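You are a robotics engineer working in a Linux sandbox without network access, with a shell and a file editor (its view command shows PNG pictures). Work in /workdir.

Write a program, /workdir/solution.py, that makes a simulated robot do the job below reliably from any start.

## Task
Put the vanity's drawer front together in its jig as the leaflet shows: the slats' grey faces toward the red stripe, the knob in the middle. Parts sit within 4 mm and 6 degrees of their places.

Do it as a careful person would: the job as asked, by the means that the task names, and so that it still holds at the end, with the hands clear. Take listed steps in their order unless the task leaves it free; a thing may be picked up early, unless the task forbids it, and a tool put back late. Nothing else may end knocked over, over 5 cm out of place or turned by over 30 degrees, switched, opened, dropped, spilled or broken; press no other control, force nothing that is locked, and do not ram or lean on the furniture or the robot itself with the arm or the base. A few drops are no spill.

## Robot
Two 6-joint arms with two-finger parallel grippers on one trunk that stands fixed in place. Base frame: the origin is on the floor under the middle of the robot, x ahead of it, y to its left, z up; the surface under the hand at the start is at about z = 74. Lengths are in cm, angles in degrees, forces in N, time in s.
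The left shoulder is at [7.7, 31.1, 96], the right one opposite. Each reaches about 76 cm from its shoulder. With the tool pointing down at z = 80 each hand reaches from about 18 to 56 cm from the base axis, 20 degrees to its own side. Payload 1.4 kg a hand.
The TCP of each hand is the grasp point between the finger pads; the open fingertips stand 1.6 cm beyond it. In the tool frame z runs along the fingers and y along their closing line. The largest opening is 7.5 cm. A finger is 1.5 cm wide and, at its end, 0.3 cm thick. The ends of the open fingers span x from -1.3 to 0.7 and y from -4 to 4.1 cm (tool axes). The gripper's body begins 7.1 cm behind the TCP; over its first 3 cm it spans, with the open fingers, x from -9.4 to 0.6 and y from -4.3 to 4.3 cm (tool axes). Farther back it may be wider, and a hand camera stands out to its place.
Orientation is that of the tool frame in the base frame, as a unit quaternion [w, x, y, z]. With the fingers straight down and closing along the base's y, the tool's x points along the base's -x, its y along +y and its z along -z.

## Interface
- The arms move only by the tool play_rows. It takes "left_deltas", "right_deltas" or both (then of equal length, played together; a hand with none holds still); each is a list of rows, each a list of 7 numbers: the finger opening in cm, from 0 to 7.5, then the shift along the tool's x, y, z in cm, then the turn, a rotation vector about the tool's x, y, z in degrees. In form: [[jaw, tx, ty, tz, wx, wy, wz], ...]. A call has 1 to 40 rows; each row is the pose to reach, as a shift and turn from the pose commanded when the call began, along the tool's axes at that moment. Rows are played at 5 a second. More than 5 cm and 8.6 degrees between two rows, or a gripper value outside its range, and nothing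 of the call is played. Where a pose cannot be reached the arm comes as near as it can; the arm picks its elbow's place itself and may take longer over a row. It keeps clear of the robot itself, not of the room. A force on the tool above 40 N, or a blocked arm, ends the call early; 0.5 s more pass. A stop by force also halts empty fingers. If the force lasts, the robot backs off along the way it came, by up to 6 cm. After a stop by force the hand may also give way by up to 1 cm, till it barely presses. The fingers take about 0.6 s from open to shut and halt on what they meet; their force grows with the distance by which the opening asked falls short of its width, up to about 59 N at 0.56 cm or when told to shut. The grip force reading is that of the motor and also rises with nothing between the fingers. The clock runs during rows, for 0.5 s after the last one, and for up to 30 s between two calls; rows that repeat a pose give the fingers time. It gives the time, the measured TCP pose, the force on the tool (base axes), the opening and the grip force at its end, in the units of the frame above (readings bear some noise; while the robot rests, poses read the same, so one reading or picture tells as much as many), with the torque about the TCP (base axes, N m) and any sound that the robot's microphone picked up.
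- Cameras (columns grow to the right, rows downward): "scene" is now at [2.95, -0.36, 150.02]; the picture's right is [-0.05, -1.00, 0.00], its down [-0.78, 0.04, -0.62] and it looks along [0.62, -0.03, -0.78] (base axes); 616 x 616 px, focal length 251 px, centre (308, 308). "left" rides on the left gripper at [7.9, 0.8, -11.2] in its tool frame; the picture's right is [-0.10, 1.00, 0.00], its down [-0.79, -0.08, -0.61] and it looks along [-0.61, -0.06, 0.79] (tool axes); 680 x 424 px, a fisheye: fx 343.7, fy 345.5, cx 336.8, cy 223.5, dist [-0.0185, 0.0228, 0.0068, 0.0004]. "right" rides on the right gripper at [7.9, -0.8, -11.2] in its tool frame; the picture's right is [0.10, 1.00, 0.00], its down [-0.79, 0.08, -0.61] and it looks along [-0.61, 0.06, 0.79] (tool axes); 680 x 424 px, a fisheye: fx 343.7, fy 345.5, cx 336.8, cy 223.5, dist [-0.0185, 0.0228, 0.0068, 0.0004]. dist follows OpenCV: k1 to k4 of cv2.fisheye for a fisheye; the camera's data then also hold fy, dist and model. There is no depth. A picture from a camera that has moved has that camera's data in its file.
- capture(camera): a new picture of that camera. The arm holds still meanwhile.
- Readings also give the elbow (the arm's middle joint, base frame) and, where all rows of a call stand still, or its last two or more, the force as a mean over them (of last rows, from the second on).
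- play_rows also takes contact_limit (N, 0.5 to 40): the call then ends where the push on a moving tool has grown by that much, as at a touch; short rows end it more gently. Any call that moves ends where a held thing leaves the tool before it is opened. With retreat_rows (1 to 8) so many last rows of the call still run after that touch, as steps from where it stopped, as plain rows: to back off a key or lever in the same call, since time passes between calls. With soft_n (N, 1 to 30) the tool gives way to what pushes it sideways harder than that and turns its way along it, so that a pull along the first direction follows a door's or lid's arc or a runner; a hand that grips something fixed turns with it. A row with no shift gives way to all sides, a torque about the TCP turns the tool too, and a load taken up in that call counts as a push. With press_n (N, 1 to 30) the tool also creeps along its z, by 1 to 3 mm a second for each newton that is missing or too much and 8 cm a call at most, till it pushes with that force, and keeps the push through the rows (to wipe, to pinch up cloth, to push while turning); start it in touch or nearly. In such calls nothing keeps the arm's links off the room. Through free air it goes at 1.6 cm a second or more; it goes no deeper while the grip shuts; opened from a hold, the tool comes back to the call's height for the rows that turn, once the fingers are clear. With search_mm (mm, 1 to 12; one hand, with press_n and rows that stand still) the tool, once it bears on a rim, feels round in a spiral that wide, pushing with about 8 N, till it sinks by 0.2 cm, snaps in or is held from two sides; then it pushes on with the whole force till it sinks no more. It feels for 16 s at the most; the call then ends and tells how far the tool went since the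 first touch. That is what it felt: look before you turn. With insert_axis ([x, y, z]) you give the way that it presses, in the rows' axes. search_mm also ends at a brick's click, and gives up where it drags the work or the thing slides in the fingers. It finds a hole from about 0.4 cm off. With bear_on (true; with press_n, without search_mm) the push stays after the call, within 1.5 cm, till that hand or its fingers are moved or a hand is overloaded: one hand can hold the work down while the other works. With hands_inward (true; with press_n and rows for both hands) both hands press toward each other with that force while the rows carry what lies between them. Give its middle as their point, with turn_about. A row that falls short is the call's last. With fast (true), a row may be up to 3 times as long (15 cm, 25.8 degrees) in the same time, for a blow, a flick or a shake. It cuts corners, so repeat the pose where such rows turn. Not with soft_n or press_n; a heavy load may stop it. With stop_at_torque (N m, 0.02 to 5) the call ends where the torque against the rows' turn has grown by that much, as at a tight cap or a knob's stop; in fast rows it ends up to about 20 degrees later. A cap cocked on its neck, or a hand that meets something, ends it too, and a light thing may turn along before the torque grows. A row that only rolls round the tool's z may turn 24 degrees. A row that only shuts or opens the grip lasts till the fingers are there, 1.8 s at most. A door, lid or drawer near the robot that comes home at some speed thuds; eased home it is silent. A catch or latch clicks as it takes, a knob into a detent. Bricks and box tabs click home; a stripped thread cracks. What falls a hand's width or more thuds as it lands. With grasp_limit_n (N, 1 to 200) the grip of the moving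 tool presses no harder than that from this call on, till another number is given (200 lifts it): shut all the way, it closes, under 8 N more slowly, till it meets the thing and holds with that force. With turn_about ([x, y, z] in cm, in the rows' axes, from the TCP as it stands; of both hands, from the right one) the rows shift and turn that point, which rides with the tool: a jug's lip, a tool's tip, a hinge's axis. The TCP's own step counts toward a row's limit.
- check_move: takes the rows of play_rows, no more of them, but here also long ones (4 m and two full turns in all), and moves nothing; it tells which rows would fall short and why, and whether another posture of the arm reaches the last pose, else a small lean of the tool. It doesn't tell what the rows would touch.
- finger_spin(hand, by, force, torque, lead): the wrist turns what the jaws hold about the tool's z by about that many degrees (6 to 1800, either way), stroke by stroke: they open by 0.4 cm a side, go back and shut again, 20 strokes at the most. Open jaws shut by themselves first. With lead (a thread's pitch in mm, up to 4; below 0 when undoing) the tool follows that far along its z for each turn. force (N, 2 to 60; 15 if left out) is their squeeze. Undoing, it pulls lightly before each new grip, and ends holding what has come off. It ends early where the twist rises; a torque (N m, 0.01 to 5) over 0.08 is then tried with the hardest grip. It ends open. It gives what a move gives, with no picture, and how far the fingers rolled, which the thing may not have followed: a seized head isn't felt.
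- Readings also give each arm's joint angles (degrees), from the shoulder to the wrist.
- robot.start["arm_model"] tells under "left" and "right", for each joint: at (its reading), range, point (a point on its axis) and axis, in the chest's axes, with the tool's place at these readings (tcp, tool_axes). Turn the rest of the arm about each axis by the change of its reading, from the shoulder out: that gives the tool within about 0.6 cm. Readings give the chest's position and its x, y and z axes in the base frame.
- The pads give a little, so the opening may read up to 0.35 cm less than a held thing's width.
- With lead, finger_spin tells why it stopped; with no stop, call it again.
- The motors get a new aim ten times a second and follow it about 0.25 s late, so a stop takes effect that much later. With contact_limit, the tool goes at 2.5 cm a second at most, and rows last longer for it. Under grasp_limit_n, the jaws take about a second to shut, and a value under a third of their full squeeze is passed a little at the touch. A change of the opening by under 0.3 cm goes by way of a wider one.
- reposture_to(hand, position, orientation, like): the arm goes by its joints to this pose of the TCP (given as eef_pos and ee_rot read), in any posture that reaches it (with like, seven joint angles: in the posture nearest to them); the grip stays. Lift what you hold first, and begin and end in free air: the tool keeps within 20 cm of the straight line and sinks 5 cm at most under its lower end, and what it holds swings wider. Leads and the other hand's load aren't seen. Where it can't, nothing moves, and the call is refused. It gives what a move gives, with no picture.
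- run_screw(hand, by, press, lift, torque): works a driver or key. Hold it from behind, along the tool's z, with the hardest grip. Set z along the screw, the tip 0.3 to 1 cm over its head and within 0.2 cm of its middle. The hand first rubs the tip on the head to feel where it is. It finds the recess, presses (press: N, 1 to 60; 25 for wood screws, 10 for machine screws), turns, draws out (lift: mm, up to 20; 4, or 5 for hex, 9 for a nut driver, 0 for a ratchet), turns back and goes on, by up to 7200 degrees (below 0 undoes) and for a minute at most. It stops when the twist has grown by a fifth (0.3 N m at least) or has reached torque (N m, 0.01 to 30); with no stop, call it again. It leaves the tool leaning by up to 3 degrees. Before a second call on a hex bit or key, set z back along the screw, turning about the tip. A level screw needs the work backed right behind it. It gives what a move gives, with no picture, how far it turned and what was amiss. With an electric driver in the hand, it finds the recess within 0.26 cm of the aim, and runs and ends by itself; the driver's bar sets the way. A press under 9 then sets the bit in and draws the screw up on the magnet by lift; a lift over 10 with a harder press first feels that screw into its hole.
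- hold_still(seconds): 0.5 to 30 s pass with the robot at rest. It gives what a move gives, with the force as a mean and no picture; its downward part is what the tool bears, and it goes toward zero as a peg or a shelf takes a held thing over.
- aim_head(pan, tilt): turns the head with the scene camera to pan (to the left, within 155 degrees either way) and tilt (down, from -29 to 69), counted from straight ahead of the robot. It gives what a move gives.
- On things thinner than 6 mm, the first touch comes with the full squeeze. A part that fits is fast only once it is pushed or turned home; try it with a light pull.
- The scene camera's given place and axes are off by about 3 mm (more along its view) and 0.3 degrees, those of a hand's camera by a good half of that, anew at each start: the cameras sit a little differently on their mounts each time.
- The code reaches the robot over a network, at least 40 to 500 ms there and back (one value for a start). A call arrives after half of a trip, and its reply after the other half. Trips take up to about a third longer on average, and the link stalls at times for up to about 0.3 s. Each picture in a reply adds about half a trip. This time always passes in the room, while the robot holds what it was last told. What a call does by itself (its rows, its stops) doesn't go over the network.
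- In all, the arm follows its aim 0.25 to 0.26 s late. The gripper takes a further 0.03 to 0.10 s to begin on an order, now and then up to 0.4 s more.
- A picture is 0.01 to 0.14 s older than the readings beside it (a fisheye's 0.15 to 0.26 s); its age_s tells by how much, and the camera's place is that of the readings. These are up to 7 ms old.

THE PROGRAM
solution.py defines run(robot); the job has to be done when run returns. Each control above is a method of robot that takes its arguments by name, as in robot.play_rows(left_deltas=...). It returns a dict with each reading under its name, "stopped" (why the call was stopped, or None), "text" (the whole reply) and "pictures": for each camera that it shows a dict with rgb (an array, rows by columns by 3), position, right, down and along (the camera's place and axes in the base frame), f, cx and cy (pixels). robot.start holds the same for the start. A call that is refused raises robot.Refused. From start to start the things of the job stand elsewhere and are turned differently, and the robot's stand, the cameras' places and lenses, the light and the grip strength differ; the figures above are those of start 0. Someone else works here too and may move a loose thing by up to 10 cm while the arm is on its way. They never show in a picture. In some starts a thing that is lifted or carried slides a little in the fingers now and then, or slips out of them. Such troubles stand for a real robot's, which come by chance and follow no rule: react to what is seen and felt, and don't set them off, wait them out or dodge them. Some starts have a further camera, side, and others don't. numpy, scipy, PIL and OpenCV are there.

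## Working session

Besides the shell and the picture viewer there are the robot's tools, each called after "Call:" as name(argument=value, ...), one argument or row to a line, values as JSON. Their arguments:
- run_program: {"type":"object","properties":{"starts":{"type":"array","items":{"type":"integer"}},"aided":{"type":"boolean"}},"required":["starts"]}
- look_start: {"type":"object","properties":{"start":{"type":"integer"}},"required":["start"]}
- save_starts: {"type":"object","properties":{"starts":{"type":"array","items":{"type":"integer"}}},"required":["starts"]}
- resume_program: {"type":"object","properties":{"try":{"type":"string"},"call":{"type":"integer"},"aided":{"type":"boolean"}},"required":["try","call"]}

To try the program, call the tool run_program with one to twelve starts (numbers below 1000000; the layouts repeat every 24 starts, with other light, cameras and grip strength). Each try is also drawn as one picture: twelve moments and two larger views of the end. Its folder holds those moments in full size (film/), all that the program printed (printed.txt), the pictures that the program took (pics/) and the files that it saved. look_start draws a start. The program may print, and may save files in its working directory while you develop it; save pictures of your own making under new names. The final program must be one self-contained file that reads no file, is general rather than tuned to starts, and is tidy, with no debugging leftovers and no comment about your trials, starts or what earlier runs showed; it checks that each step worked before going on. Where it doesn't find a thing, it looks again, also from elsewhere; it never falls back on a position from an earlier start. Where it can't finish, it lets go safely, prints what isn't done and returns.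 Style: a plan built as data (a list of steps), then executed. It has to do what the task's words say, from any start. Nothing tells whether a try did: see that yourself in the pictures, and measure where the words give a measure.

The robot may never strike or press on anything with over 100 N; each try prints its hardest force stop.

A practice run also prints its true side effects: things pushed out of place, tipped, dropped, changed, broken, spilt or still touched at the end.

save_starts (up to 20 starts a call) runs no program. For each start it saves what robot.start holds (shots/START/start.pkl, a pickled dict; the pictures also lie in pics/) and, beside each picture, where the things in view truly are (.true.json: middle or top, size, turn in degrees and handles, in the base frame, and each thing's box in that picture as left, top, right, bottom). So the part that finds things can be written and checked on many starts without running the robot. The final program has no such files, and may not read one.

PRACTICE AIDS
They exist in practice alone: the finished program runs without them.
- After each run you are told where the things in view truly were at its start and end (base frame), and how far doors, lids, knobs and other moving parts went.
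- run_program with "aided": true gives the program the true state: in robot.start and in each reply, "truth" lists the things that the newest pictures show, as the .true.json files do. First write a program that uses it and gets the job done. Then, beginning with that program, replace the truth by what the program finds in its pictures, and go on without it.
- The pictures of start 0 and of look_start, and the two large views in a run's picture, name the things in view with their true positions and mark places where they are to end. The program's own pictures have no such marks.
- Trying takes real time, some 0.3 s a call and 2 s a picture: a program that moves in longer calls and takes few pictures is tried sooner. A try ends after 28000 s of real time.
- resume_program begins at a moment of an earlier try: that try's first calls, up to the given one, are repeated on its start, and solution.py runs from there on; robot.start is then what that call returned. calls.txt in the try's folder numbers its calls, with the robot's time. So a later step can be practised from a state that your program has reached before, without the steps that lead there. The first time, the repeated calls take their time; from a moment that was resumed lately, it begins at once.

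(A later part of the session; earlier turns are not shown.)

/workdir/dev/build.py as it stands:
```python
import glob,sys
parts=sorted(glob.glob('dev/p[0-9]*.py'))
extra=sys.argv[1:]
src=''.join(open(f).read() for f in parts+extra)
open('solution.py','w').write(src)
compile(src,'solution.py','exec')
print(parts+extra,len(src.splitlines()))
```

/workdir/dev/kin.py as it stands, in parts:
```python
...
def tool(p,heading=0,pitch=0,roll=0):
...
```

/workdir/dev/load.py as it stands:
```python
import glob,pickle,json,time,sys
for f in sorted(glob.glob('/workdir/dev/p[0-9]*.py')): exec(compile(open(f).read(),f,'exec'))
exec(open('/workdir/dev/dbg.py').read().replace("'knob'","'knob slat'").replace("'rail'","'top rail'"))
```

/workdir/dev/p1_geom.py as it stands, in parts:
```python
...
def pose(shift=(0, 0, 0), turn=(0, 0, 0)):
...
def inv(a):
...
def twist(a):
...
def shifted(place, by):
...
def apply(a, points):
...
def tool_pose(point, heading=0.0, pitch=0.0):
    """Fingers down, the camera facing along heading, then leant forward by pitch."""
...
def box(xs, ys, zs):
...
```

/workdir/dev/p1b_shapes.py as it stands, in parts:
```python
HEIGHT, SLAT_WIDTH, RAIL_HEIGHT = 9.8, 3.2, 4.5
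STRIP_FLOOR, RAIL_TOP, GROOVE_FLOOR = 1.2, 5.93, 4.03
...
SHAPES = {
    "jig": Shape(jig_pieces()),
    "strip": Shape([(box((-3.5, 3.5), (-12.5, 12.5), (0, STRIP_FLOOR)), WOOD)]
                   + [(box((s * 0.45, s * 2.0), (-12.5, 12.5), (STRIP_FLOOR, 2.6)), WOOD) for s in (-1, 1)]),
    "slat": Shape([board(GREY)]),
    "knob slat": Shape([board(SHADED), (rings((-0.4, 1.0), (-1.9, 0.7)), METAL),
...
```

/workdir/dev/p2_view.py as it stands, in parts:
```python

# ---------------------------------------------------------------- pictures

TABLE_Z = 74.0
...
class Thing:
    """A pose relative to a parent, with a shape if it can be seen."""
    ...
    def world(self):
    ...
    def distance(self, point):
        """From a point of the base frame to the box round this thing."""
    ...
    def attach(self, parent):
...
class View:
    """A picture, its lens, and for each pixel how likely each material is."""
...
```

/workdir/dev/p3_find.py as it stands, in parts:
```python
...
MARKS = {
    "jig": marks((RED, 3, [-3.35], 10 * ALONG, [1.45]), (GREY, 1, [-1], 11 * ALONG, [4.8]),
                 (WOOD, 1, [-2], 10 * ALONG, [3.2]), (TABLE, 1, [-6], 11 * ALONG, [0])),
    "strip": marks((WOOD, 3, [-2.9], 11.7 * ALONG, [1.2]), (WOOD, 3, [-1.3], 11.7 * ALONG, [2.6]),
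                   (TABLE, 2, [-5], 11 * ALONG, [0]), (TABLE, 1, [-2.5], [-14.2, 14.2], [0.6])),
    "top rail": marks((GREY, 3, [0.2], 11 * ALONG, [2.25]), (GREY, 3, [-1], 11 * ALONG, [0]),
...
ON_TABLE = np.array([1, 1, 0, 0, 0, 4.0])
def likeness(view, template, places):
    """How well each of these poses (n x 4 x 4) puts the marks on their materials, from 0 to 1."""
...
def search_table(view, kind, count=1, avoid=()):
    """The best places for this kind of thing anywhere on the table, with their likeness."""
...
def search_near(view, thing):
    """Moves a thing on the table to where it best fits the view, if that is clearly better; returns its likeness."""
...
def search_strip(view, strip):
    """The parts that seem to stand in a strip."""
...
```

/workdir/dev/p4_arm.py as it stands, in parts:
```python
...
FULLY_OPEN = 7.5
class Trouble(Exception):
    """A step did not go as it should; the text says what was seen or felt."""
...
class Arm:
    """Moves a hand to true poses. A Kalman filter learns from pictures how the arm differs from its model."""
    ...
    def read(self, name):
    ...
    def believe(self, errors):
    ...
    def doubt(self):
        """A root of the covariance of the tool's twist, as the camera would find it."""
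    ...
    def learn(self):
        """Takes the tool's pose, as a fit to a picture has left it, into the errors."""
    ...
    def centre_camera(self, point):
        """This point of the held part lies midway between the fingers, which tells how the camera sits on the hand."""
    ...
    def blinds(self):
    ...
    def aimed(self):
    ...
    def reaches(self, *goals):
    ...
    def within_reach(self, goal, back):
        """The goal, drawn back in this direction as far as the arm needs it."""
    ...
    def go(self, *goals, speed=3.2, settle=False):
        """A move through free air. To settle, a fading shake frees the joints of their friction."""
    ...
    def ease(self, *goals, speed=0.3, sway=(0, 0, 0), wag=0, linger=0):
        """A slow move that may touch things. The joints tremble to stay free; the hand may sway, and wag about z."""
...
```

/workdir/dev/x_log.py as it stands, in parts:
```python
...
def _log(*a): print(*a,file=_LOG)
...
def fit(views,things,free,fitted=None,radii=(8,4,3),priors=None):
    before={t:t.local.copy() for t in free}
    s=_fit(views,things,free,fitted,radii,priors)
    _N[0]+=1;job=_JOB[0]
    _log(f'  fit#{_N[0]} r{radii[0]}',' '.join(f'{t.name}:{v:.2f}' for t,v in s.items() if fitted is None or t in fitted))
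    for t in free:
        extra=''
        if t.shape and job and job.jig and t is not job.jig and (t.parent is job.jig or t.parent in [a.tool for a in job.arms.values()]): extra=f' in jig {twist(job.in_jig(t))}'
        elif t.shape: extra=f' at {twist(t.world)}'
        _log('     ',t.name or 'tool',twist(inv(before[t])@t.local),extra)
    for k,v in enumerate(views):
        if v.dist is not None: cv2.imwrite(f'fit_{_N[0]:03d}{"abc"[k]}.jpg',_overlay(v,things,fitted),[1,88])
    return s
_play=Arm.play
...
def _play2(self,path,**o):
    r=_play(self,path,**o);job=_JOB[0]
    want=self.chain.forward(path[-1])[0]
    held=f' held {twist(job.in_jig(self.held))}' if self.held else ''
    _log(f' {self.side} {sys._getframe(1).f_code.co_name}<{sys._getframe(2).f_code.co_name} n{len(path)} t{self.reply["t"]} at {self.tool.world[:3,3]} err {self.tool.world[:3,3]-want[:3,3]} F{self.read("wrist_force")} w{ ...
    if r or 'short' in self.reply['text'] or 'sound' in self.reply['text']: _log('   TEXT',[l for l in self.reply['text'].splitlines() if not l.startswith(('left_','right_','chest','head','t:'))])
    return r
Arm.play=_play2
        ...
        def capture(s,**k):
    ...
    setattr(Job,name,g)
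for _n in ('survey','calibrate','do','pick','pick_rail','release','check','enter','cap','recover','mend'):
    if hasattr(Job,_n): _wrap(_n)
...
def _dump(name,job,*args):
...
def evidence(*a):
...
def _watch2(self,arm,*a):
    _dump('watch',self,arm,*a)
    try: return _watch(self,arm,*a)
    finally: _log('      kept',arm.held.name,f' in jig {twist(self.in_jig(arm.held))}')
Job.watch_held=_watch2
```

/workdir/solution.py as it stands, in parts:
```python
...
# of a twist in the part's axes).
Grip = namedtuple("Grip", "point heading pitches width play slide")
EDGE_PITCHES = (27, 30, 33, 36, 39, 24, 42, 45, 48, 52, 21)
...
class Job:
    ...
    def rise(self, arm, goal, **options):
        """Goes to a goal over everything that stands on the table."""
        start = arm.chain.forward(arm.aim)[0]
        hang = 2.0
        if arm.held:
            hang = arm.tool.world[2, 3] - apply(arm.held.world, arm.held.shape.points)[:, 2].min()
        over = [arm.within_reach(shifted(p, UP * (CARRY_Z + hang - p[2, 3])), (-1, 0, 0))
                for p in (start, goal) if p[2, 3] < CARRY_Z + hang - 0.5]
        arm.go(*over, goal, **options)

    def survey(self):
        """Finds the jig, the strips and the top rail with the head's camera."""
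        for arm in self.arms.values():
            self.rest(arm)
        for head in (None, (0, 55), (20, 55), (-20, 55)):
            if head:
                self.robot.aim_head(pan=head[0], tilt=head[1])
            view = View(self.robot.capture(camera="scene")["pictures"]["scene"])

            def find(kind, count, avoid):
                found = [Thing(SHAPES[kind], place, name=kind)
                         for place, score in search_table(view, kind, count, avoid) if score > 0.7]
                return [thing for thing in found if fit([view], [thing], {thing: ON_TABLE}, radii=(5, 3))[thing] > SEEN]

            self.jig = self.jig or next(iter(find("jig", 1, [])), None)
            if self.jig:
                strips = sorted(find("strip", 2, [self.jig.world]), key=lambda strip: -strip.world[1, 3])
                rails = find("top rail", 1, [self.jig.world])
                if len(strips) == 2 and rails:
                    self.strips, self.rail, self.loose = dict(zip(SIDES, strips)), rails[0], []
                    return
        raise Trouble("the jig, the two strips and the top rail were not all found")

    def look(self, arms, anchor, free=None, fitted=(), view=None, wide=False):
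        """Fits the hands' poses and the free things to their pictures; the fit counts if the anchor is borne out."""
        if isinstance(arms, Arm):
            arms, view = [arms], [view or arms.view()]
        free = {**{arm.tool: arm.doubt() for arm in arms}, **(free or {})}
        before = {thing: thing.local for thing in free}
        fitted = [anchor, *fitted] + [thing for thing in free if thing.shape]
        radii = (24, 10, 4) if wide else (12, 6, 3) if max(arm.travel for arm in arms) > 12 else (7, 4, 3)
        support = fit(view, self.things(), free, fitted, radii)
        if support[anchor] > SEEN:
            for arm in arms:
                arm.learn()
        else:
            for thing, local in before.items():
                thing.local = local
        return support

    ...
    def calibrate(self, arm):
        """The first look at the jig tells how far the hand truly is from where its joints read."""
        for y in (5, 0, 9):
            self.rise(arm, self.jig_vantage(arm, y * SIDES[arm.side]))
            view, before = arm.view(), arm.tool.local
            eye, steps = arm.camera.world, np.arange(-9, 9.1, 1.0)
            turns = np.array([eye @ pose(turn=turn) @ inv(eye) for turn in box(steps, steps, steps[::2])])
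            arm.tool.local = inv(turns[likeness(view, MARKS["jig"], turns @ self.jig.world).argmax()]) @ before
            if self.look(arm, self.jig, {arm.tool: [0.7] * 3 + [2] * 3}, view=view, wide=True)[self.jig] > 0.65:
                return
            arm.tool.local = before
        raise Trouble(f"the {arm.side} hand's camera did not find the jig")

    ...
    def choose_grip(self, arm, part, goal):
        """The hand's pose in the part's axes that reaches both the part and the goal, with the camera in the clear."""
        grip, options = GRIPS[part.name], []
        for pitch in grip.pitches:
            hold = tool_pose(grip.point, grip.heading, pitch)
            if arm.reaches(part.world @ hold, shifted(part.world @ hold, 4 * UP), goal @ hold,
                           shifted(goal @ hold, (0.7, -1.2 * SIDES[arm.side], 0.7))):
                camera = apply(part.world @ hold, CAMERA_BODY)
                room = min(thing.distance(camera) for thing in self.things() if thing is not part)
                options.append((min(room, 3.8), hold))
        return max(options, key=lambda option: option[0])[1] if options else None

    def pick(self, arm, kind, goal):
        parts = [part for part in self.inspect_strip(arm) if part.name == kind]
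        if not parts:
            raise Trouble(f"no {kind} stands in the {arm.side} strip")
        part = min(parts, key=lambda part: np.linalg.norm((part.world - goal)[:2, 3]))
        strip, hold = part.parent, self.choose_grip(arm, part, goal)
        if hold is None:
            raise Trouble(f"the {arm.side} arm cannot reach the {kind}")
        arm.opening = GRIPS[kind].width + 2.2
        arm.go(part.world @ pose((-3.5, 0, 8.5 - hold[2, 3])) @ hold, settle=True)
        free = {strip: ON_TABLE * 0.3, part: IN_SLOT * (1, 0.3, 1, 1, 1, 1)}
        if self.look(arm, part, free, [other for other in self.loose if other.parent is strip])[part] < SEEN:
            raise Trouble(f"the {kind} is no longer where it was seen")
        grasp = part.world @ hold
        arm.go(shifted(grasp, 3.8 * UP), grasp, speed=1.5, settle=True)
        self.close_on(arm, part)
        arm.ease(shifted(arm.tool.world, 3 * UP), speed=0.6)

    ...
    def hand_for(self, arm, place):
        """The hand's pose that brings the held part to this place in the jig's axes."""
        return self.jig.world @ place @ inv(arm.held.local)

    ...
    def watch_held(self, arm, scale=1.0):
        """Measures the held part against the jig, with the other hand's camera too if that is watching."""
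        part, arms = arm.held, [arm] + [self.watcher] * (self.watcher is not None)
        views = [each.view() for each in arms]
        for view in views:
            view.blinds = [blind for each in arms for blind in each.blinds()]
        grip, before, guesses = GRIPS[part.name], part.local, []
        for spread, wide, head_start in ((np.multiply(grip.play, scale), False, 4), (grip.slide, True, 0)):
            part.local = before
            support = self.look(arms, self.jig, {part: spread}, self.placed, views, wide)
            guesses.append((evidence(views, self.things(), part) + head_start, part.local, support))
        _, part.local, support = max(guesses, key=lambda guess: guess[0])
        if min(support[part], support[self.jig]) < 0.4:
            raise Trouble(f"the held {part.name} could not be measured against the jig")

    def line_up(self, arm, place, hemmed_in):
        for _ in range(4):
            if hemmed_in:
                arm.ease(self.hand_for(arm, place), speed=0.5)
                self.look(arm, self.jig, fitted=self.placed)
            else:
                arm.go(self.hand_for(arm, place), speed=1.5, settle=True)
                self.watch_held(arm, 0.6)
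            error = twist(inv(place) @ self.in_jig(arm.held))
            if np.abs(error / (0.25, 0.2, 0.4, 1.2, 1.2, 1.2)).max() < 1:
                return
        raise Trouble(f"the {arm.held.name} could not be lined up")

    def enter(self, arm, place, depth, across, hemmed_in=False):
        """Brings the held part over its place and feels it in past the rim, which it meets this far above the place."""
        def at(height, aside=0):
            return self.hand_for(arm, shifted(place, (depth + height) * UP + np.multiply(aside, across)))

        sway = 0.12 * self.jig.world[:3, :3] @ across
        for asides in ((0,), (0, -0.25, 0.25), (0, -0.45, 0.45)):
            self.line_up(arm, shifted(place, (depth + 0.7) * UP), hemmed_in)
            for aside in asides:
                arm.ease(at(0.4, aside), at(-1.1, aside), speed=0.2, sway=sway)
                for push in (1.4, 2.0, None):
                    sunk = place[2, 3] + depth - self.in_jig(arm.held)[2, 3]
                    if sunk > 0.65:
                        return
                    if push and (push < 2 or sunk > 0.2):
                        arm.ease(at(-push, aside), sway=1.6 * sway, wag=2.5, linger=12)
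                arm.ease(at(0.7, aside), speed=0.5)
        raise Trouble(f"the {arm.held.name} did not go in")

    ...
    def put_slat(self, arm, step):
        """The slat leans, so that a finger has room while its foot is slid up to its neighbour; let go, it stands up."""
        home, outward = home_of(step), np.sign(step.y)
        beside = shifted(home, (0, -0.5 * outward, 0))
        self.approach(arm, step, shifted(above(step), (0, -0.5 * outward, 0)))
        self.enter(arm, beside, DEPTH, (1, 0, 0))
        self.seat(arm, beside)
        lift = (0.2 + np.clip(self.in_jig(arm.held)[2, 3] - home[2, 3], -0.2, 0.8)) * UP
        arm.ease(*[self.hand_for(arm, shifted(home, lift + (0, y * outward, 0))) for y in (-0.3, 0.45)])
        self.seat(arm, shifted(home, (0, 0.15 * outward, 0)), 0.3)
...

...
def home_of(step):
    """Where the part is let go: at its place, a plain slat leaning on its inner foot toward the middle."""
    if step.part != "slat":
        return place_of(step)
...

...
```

```bash
cd /workdir; cat > dev/p5_job.py <<'EOF'


# ---------------------------------------------------------------- the job

# How a part is held: the grasp point on it, the hand's heading and its choice of pitches, the width
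# between the fingers, and how far off the part may sit in them, held firm or after a slide (spreads
# of a twist in the part's axes).
Grip = namedtuple("Grip", "point heading pitches width play slide")
EDGE_PITCHES = (27, 30, 33, 36, 39, 24, 42, 45, 48, 52, 21)
GRIPS = {
    "stile": Grip((0, 0, 2.2), 0, EDGE_PITCHES, 3.8, (0.15, 0.15, 0.15, 0.5, 1.2, 0.5), (0.6, 0.15, 1, 0.6, 6, 0.5)),
    "slat": Grip((0, 0, 4.1), 0, EDGE_PITCHES, 3.2, (0.15, 0.15, 0.15, 0.5, 1.5, 0.6), (0.6, 0.15, 1, 0.6, 6, 0.6)),
    "knob slat": Grip((-2.45, 0, 0), 0, (52, 49, 55, 46), 3.0, (0.12, 0.15, 0.12, 1, 1, 0.2), (0.4, 0.2, 0.8, 1.5, 7, 0.3)),
    "top rail": Grip((0, 0, 1.0), 90, (24, 18, 30), 2.0, (0.1, 0.3, 0.15, 1, 0.5, 0.4), (0.1, 0.8, 1, 7, 0.5, 0.4)),
}
CAMERA_BODY = (8.6, 0, -12.1)
SIDES = {"left": 1, "right": -1}
UP = np.array([0, 0, 1.0])
SEAT = GROOVE_FLOOR + HEIGHT / 2
DEPTH = RAIL_TOP - GROOVE_FLOOR
CAP = GROOVE_FLOOR + HEIGHT - DEPTH + RAIL_HEIGHT / 2
CARRY_Z = TABLE_Z + GROOVE_FLOOR + HEIGHT + 1.5
IN_SLOT = np.array([0.03, 0.4, 0.03, 0.5, 1.5, 0.5])
IN_GROOVE = np.array([0.04, 0.25, 0.15, 1.5, 1.5, 0.4])
SEEN = 0.55
TRIES = 4


class Job:
    def __init__(self, robot):
        self.robot = robot
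        self.arms = {side: Arm(robot, side) for side in SIDES}
        self.jig, self.watcher, self.origin = None, None, None
        self.strips, self.loose, self.placed = {}, [], {}

    def things(self):
        held = [arm.held for arm in self.arms.values() if arm.held]
        return [self.jig, *self.strips.values(), *self.loose, *self.placed.values(), *held]

    def other(self, arm):
        return next(each for each in self.arms.values() if each is not arm)

    # ------------------------------------------------------------ looking

    def rest(self, arm):
        goal = tool_pose((29, 42 * SIDES[arm.side], 99), 0, 20)
        if arm.tool.world[1, 3] * SIDES[arm.side] < 39 or arm.tool.world[0, 3] > 34 or arm.tool.world[2, 3] < 94:
            self.rise(arm, goal)

    def rise(self, arm, goal, **options):
        """Goes to a goal over everything that stands on the table."""
        hang = 2.0
        if arm.held:
            hang = arm.tool.world[2, 3] - apply(arm.held.world, arm.held.shape.points)[:, 2].min()
        over = [arm.within_reach(shifted(p, UP * (CARRY_Z + hang - p[2, 3])), (-1, 0, 0))
                for p in (arm.aimed(), goal) if p[2, 3] < CARRY_Z + hang - 0.5]
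        arm.go(*over, goal, **options)

    def survey(self):
        """Finds the jig, the strips and the top rail with the head's camera."""
        for arm in self.arms.values():
            self.rest(arm)
        for head in (None, (0, 55), (20, 55), (-20, 55)):
            if head:
                self.robot.aim_head(pan=head[0], tilt=head[1])
            view = View(self.robot.capture(camera="scene")["pictures"]["scene"])

            def find(kind, count, avoid):
                found = [Thing(SHAPES[kind], place, name=kind)
                         for place, score in search_table(view, kind, count, avoid) if score > 0.7]
                return [thing for thing in found if fit([view], [thing], {thing: ON_TABLE}, radii=(5, 3))[thing] > 0.5]

            self.jig = self.jig or next(iter(find("jig", 1, [])), None)
            if self.jig:
                strips = sorted(find("strip", 2, [self.jig.world]), key=lambda strip: -strip.world[1, 3])
                rails = find("top rail", 1, [self.jig.world])
                if len(strips) == 2 and rails:
                    self.strips, self.loose = dict(zip(SIDES, strips)), rails
                    return
        raise Trouble("the jig, the two strips and the top rail were not all found")

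    def look(self, arms, anchor, free=None, fitted=(), views=None, wide=False):
        """Fits the hands' poses and the free things to their pictures; the fit counts if the anchor is borne out."""
        views = views or self.views(arms)
        free = {**{arm.tool: arm.doubt() for arm in arms}, **(free or {})}
        before = {thing: thing.local for thing in free}
        fitted = [self.jig, anchor, *fitted] + [thing for thing in free if thing.shape]
        wide = wide or max(np.linalg.norm(free[arm.tool][:3]) for arm in arms) > 0.5
        support = fit(views, self.things(), free, fitted, (24, 10, 4) if wide else (9, 4, 3))
        if support[anchor] > SEEN:
            for arm in arms:
                arm.learn()
        else:
            for thing, local in before.items():
                thing.local = local
        return support

    def views(self, arms):
        views = [arm.view() for arm in arms]
        for view in views:
            view.blinds = [blind for arm in arms for blind in arm.blinds()]
        return views

    def calibrate(self, arm):
        """Looks at the jig from three sides tell how far the hand truly is from where its joints read."""
        side, good = SIDES[arm.side], 0
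        for x, y, z, heading, pitch in ((-7.5, 5, 22, 0, 22), (-6, -5, 17, -10, 34), (-7, 14, 17, -35, 46),
                                        (-9, 0, 24, 0, 25), (-9, 8, 20, -15, 35)):
            vantage = self.jig.world @ tool_pose((x, y * side, z), heading * side, pitch)
            self.rise(arm, arm.within_reach(vantage, (-1, 0, 0)), settle=True)
            view, before = arm.view(), arm.tool.local
            if not good:
                eye, steps = arm.camera.world, np.arange(-9, 9.1, 1.0)
                turns = np.array([eye @ pose(turn=turn) @ inv(eye) for turn in box(steps, steps, steps[::2])])
                arm.tool.local = inv(turns[likeness(view, MARKS["jig"], turns @ self.jig.world).argmax()]) @ before
            good += self.look([arm], self.jig, fitted=self.placed.values(), views=[view], wide=True)[self.jig] > SEEN
            arm.believe(arm.errors)
            if good == 3:
                arm.calibrated = True
                return
        raise Trouble(f"the {arm.side} hand's camera did not find the jig")

    def inspect(self, arm, thing, vantage):
        """Looks at a thing on the table from the front, following it if it has been moved; returns the view."""
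        for y in (0, -1.5, 1.5):
            start = thing.world @ pose(turn=(0, 0, 180 * (thing.world[0, 0] < 0)))
            self.rise(arm, arm.within_reach(start @ shifted(vantage, (0, y, 0)), -start[:3, 0]))
            view = arm.view()
            if search_near(view, thing) > 0.55 and self.look([arm], thing, {thing: ON_TABLE}, views=[view])[thing] > SEEN:
                if np.linalg.norm((thing.world - start)[:2, 3]) < 4:
                    return view
        raise Trouble(f"the {thing.name} was not found where it had been")

    def inspect_strip(self, arm):
        """Lists the parts in the strip on this arm's side."""
        strip = self.strips[arm.side]
        self.loose = [part for part in self.loose if part.parent is not strip]
        view = self.inspect(arm, strip, tool_pose((-7, 0, 17), 0, 33))
        parts = search_strip(view, strip)
        self.loose += parts
        support = self.look([arm], strip, {strip: ON_TABLE, **dict.fromkeys(parts, IN_SLOT)}, views=[view])
        self.loose = [part for part in self.loose if part not in parts or support[part] > 0.5]
        return [part for part in parts if part in self.loose]

    # ------------------------------------------------------------ picking

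    def choose_grip(self, arm, part, goal):
        """The hand's pose in the part's axes that reaches both the part and the goal, with the camera in the clear."""
        grip, options = GRIPS[part.name], []
        for pitch in grip.pitches:
            hold = tool_pose(grip.point, grip.heading, pitch)
            if arm.reaches(part.world @ hold, shifted(part.world @ hold, 4 * UP), goal @ hold,
                           shifted(goal @ hold, (0.7, -1.2 * SIDES[arm.side], 0.7))):
                camera = apply(part.world @ hold, CAMERA_BODY)
                room = min(thing.distance(camera) for thing in self.things() if thing is not part)
                options.append((min(room, 3.8), hold))
        return max(options, key=lambda option: option[0])[1] if options else None

    def pick(self, arm, kind, goal):
        parts = [part for part in self.inspect_strip(arm) if part.name == kind]
        if not parts:
            raise Trouble(f"no {kind} stands in the {arm.side} strip")
        part = min(parts, key=lambda part: np.linalg.norm((part.world - goal)[:2, 3]))
        hold = self.choose_grip(arm, part, goal)
        if hold is None:
            raise Trouble(f"the {arm.side} arm cannot reach the {kind}")
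        arm.opening = GRIPS[kind].width + 2.2
        arm.go(part.world @ pose((-3.5, 0, 8.5 - hold[2, 3])) @ hold, settle=True)
        self.take(arm, part, hold, {part.parent: ON_TABLE * 0.3, part: IN_SLOT * (1, 0.3, 1, 1, 1, 1)})

    def pick_rail(self, arm, kind, goal):
        rail = next(part for part in self.loose if part.name == kind)
        self.inspect(arm, rail, tool_pose((-5, 0, 13), 0, 15))
        if self.choose_grip(arm, rail, goal) is None:
            rail.local = rail.local @ pose(turn=(0, 0, 180))
        hold = self.choose_grip(arm, rail, goal)
        if hold is None:
            raise Trouble(f"the {arm.side} arm cannot reach the {kind}")
        arm.opening = 5.0
        self.rise(arm, arm.within_reach(rail.world @ pose((0, -2, 7)) @ hold, -UP), settle=True)
        self.take(arm, rail, hold, {rail: ON_TABLE * 0.2})

    def take(self, arm, part, hold, free):
        """From over a part: looks, goes down, looks again, closes the fingers and lifts."""
        def confirm():
            if self.look([arm], part, free, [*self.strips.values(), *self.loose])[part] < SEEN:
                raise Trouble(f"the {part.name} is no longer where it was seen")

        confirm()
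        arm.go(shifted(part.world @ hold, 3.8 * UP), part.world @ hold, speed=1.5, settle=True)
        confirm()
        if np.linalg.norm((part.world @ hold - arm.tool.world)[:3, 3]) > 0.25:
            arm.go(part.world @ hold, speed=1.0, settle=True)
        arm.grip(0)
        grip = GRIPS[part.name]
        if abs(arm.read("width") - grip.width + 0.1) > 0.4:
            raise Trouble(f"the fingers closed to {arm.read('width')} cm, not on the {part.name}")
        self.origin = part.world
        part.attach(arm.tool)
        part.local[1, 3] -= apply(part.local, grip.point)[1]
        part.attach(arm.camera)
        arm.held = part
        self.loose.remove(part)
        arm.ease(shifted(arm.tool.world, 3 * UP), speed=0.6)

    # ------------------------------------------------------------ placing

    def hand_for(self, arm, place):
        """The hand's pose that brings the held part to this place in the jig's axes."""
        return arm.hand_for(self.jig.world @ place)

    def in_jig(self, part):
        return inv(self.jig.world) @ part.world

    def watch_held(self, arm, scale=1.0):
        """Measures the held part against the jig, with the other hand's camera too if that is watching."""
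        part, arms = arm.held, [arm] + [self.watcher] * (self.watcher is not None)
        views, grip, before, guesses = self.views(arms), GRIPS[part.name], part.local, []
        if self.look(arms, self.jig, fitted=self.placed.values(), views=views)[self.jig] < SEEN:
            raise Trouble("the jig could not be made out")
        for spread, radii, head_start in ((np.multiply(grip.play, scale), (9, 4, 3), 4), (grip.slide, (24, 10, 4), 0)):
            part.local = before
            support = fit(views, self.things(), {part: spread}, [part], radii)[part]
            guesses.append((evidence(views, self.things(), part) + head_start, part.local, support))
        _, part.local, support = max(guesses, key=lambda guess: guess[0])
        if support < 0.45:
            part.local = before
            raise Trouble(f"the held {part.name} could not be measured against the jig")

    def line_up(self, arm, place, hemmed_in):
        for _ in range(4):
            if hemmed_in:
                arm.ease(self.hand_for(arm, place), speed=0.5)
            else:
                arm.go(self.hand_for(arm, place), speed=1.5, settle=True)
            self.watch_held(arm, 0.6)
            error = twist(inv(place) @ self.in_jig(arm.held))
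            if np.abs(error / (0.25, 0.2, 0.4, 1.2, 1.2, 1.2)).max() < (1.5 if hemmed_in else 1):
                return
        raise Trouble(f"the {arm.held.name} could not be lined up")

    def enter(self, arm, place, depth, across, hemmed_in=False):
        """Brings the held part over its place and feels it in past the rim, which it meets this far above the place."""
        def at(height, aside=0):
            return self.hand_for(arm, shifted(place, (depth + height) * UP + np.multiply(aside, across)))

        sway = 0.12 * self.jig.world[:3, :3] @ across
        for asides in ((0,), (0, -0.25, 0.25), (0, -0.45, 0.45)):
            self.line_up(arm, shifted(place, (depth + 0.7) * UP), hemmed_in)
            for aside in asides:
                arm.ease(at(0.4, aside), at(-1.1, aside), speed=0.2, sway=sway)
                for push in (1.4, 2.0, None):
                    sunk = place[2, 3] + depth - self.in_jig(arm.held)[2, 3]
                    if sunk > 0.65:
                        return
                    if push and (push < 2 or sunk > 0.2):
                        arm.ease(at(-push, aside), sway=1.6 * sway, wag=2.5, linger=12)
                arm.ease(at(0.7, aside), speed=0.5)
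        raise Trouble(f"the {arm.held.name} did not go in")

    def seat(self, arm, home, push=0.5):
        """Presses the held part home, and looks whether it is there."""
        for _ in range(3):
            arm.ease(self.hand_for(arm, shifted(home, -push * UP)), linger=2)
            self.watch_held(arm, 0.6)
            if self.in_jig(arm.held)[2, 3] - home[2, 3] < 0.35:
                return
            push += 0.5
        raise Trouble(f"the {arm.held.name} did not go home")

    def approach(self, arm, step, place):
        self.rise(arm, arm.within_reach(self.jig.world @ tool_pose((-7.5, step.y, 22), 0, 22), (-1, 0, 0)))
        self.watch_held(arm)
        arm.centre_camera(GRIPS[step.part].point)
        arm.go(self.hand_for(arm, shifted(place, (-2.5, 0, 2))))

    def put_stile(self, arm, step):
        self.approach(arm, step, above(step))
        self.enter(arm, home_of(step), DEPTH, (1, 0.4, 0))
        self.seat(arm, home_of(step))
        self.release(arm, step, 1.5)
        arm.ease(arm.tool.world @ pose((0, 0, -3.5)), speed=0.8)

    def put_slat(self, arm, step):
        """The slat leans, so that a finger has room while its foot is slid up to its neighbour; let go, it stands up."""
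        home, outward = home_of(step), np.sign(step.y)
        beside = shifted(home, (0, -0.5 * outward, 0))
        self.approach(arm, step, shifted(above(step), (0, -0.5 * outward, 0)))
        self.enter(arm, beside, DEPTH, (1, 0, 0))
        self.seat(arm, beside)
        lift = (0.2 + np.clip(self.in_jig(arm.held)[2, 3] - home[2, 3], -0.2, 0.8)) * UP
        arm.ease(*[self.hand_for(arm, shifted(home, lift + (0, y * outward, 0))) for y in (-0.3, 0.45)])
        arm.ease(self.hand_for(arm, shifted(home, (0, 0.15 * outward, -0.3))), linger=2)
        self.release(arm, step, 0.5)
        arm.ease(shifted(arm.tool.world, 3.2 * (self.jig.world @ home)[:3, 2]), speed=0.6)

    def post_watcher(self, arm, vantage):
        self.watcher = self.other(arm)
        self.rise(self.watcher, self.jig.world @ vantage, settle=True)
        self.watch_held(arm)

    def put_knob_slat(self, arm, step):
        home = home_of(step)
        self.rise(arm, self.hand_for(arm, shifted(above(step), (-2.5, 0, 0.5))), settle=True)
        self.post_watcher(arm, tool_pose((-11, -16, 25), 55, 40))
        self.enter(arm, home, HEIGHT, (0, 1, 0))
        self.enter(arm, home, DEPTH, (1, 0, 0), hemmed_in=True)
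        self.seat(arm, home)
        self.release(arm, step, 1.5)
        arm.ease(arm.tool.world @ pose((0, 0, -3.5)), speed=0.8)

    def put_rail(self, arm, step):
        home, here = home_of(step), arm.tool.world
        goal = self.hand_for(arm, shifted(above(step), (-1, -2, 1.5)))
        if abs(twist(inv(arm.held.world) @ self.jig.world)[5]) > 90:
            lifted = shifted(here, (goal[2, 3] - here[2, 3]) * UP)
            arm.go(lifted, tool_pose(lifted[:3, 3], 0, 20))
        self.rise(arm, goal)
        self.post_watcher(arm, tool_pose((-12, 6, 20), -10, 36))
        self.enter(arm, home, DEPTH, (1.3, 0.4, 0))
        self.seat(arm, home, 0.8)
        self.release(arm, step, 2.0)
        arm.ease(shifted(arm.tool.world, 4 * UP), speed=0.8)

    def release(self, arm, step, gap):
        part, arm.held = arm.held, None
        part.parent, part.local = self.jig, place_of(step)
        self.placed[step] = part
        arm.grip(GRIPS[part.name].width + gap)

    # ------------------------------------------------------------ checking and mending

    def measure(self, arm, y):
        """Measures the parts in the jig from the front; returns their offsets from their places, by step."""
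        self.watcher, arm.opening = None, FULLY_OPEN
        self.rest(self.other(arm))
        for x, z, pitch in ((-9, 20, 32), (-12, 17, 45)):
            self.rise(arm, arm.within_reach(self.jig.world @ tool_pose((x, y / 2, z), 0, pitch), (-1, 0, 0)))
            for step, part in self.placed.items():
                part.local = place_of(step)
            support = self.look([arm], self.jig, dict.fromkeys(self.placed.values(), IN_GROOVE))
            missing = [step for step, part in self.placed.items() if min(support[part], support[self.jig]) < SEEN]
            if not missing:
                return {step: twist(inv(place_of(step)) @ part.local) for step, part in self.placed.items()}
        raise Trouble(f"the {missing[-1].part} is not seen in its place")

    def nudge(self, arm, step):
        """Pushes a slat up to its outer neighbour with the tips of the closed fingers."""
        outward, edge = np.sign(step.y), self.placed[step].local[1, 3]
        hand = pose(turn=(12 * outward, 0, 0)) @ tool_pose((0, 0, 0), 0, 54)
        start, end = (self.jig.world @ shifted(hand, (-0.8, y, SEAT - 0.7))
                      for y in (edge - 2.4 * outward, step.y - 1.65 * outward))
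        arm.opening = 0
        self.rise(arm, shifted(start, (-3.5, 0, 2)), settle=True)
        arm.go(start, speed=1.2, settle=True)
        arm.ease(end, linger=3)
        arm.ease(start, shifted(start, (-3.5, 0, 2)), speed=0.6)

    def check(self, step):
        """Makes sure that all that is in the jig sits where it belongs."""
        arm = self.arms[step.hand if step.part != "top rail" else "left"]
        for _ in range(3):
            offsets = self.measure(arm, step.y)
            if step.part != "slat" or -offsets[step][1] * np.sign(step.y) < 0.13:
                break
            self.nudge(arm, step)
        for each, offset in offsets.items():
            if np.linalg.norm(offset[:3]) > 0.38 or np.linalg.norm(offset[3:]) > 5:
                raise Trouble(f"the {each.part} sits {np.linalg.norm(offset[:3]):.1f} cm off its place")

    def back_off(self, arm):
        """After a trouble: the hand lets go of what it should not hold, and rises."""
        self.watcher = None
        if arm.held and arm.read("width") < GRIPS[arm.held.name].width - 1:
            arm.held = None
        if not arm.held:
            arm.grip(min(max(arm.opening, arm.read("width") + 1.5), FULLY_OPEN))
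        lift = max(CARRY_Z + (HEIGHT if arm.held else 2) - arm.tool.world[2, 3], 0)
        arm.ease(arm.within_reach(shifted(arm.tool.world, lift * UP), -UP), speed=0.8)

    def put_back(self, arm):
        """Sets the held part down where it was taken from."""
        self.rise(arm, arm.hand_for(shifted(self.origin, 3 * UP)), settle=True)
        arm.ease(arm.hand_for(shifted(self.origin, -0.5 * UP)), sway=0.25 * self.origin[:3, 0], linger=6)
        width, arm.held = GRIPS[arm.held.name].width, None
        arm.grip(width + 1.5)
        self.back_off(arm)

    def do(self, step):
        arm = self.arms[step.hand]
        for tries_left in reversed(range(TRIES)):
            try:
                self.rest(self.other(arm))
                if not arm.calibrated:
                    self.calibrate(arm)
                if step not in self.placed:
                    if not arm.held:
                        step.pick(self, arm, step.part, self.jig.world @ above(step))
                    step.put(self, arm, step)
                return self.check(step)
            except Trouble as trouble:
                self.back_off(arm)
                if not tries_left:
                    raise
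                print(f"Trying again: {trouble}")
                if not arm.held and step not in self.placed:
                    self.survey()

    def clear_hands(self):
        for arm in sorted(self.arms.values(), key=lambda arm: arm.held is not None):
            try:
                if arm.held:
                    self.put_back(arm)
                self.rest(arm)
            except Trouble as trouble:
                print(f"The {arm.side} hand did not get clear: {trouble}")


def place_of(step):
    return pose((0, step.y, CAP if step.part == "top rail" else SEAT))


def home_of(step):
    """Where the part is let go: at its place, a plain slat leaning on its inner foot toward the middle."""
    if step.part != "slat":
        return place_of(step)
    foot = pose((0, -np.sign(step.y) * SLAT_WIDTH / 2, -HEIGHT / 2))
    return place_of(step) @ foot @ pose(turn=(7 * np.sign(step.y), 0, 0)) @ inv(foot)


def above(step):
    return shifted(home_of(step), (1.2 + (HEIGHT if step.part == "knob slat" else DEPTH)) * UP)


Step = namedtuple("Step", "part hand y pick put")
PLAN = [
    Step("stile", "left", 10.01, Job.pick, Job.put_stile),
    Step("stile", "right", -10.01, Job.pick, Job.put_stile),
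    Step("slat", "right", -6.5, Job.pick, Job.put_slat),
    Step("slat", "left", 6.5, Job.pick, Job.put_slat),
    Step("slat", "left", 3.27, Job.pick, Job.put_slat),
    Step("slat", "right", -3.27, Job.pick, Job.put_slat),
    Step("knob slat", "left", 0.0, Job.pick, Job.put_knob_slat),
    Step("top rail", "right", 0.0, Job.pick_rail, Job.put_rail),
]


def run(robot):
    job, left = Job(robot), list(PLAN)
    try:
        job.survey()
        while left:
            job.do(left[0])
            left.pop(0)
    except Trouble as trouble:
        print(f"Stopped: {trouble}. Not done:", ", ".join(step.part for step in left))
    job.clear_hands()
EOF
python3 - <<'EOF'
p='/workdir/dev/x_log.py'; s=open(p).read()
s=s.replace("t.parent in [a.tool for a in job.arms.values()]","t.parent in [a.camera for a in job.arms.values()]")
s=s.replace('''    r=_play(self,path,**o);job=_JOB[0]
''','''    r=None;job=_JOB[0]
    try: _play(self,path,**o)
    except Trouble as t: r=t
''')
s=s.replace('''head','t:'))])
    return r''','''head','t:'))])
    if r: raise r''')
s=s.replace("('survey','calibrate','do','pick','pick_rail','release','check','enter','cap','recover','mend')","('survey','calibrate','do','inspect','take','release','check','enter','seat','nudge','back_off','put_back','recover','mend','measure')")
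s=s.replace("    _dump('watch',self,arm,*a)\n","")
s=s.replace('''    finally: _log('      kept',arm.held.name''','''    finally: arm.held and _log('      kept',arm.held.name''')
s=s.replace("if fitted is None or t in fitted))","if (fitted is None or t in fitted) and v))")
open(p,'w').write(s)
EOF
cat > dev/t_reach4.py <<'EOF'
exec(open('/workdir/dev/load.py').read())
class R: pass
L=pickle.load(open('dev/layouts.pkl','rb'))
print(type(L), list(L)[:3] if isinstance(L,dict) else L[0])
r=R(); r.start=pickle.load(open('shots/0/start.pkl','rb')); job=Job(r); J=pose((48,-5,74))
for side,s in SIDES.items():
    a=job.arms[side]
    print(side,[a.reaches(J@tool_pose((x,y*s,z),h*s,p)) for x,y,z,h,p in ((-7.5, 5, 22, 0, 22), (-6, -5, 17, -10, 34), (-7, 14, 17, -35, 46),(-9, 0, 24, 0, 25), (-9, 8, 20, -15, 35),(-12,0,17,0,45),(-12,5,17,0,45))])
    for y0 in (6.5,3.27):
        hand=pose(turn=(12*s,0,0))@tool_pose((0,0,0),0,54)
        print('nudge',[a.reaches(J@shifted(hand,(x,s*y,SEAT-.7+z))) for x,y,z in ((-.8,y0-2.7,0),(-.8,y0-1.6,0),(-4.3,y0-2.7,2))], apply(J@shifted(hand,(-.8,s*(y0-2.4),SEAT-.7)),CAMERA_BODY))
a=job.arms['right']
for x in (26,30,34,38,42):
    print(x,[a.reaches(pose((x,y,76.25))@tool_pose((-5,0,13),0,15)) for y in (-10,-20,-30,-40)])
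EOF
python3 dev/t_reach4.py
```

```text
<class 'dict'> [0, 1, 2]
left [True, True, True, True, True, True, True]
nudge [True, True, True] [32.36 -0.93 82.38]
nudge [True, True, True] [32.36 -4.16 82.38]
right [True, True, True, True, True, True, True]
nudge [True, True, True] [32.36 -9.07 82.38]
nudge [True, True, True] [32.36 -5.84 82.38]
26 [True, True, True, True]
30 [True, True, True, True]
34 [True, True, True, True]
38 [True, True, True, True]
42 [True, True, True, True]
```

```bash
cd /workdir; python3 dev/build.py dev/x_log.py
```

```text
['dev/p1_geom.py', 'dev/p1b_shapes.py', 'dev/p2_view.py', 'dev/p3_find.py', 'dev/p4_arm.py', 'dev/p5_job.py', 'dev/x_log.py'] 1299
```

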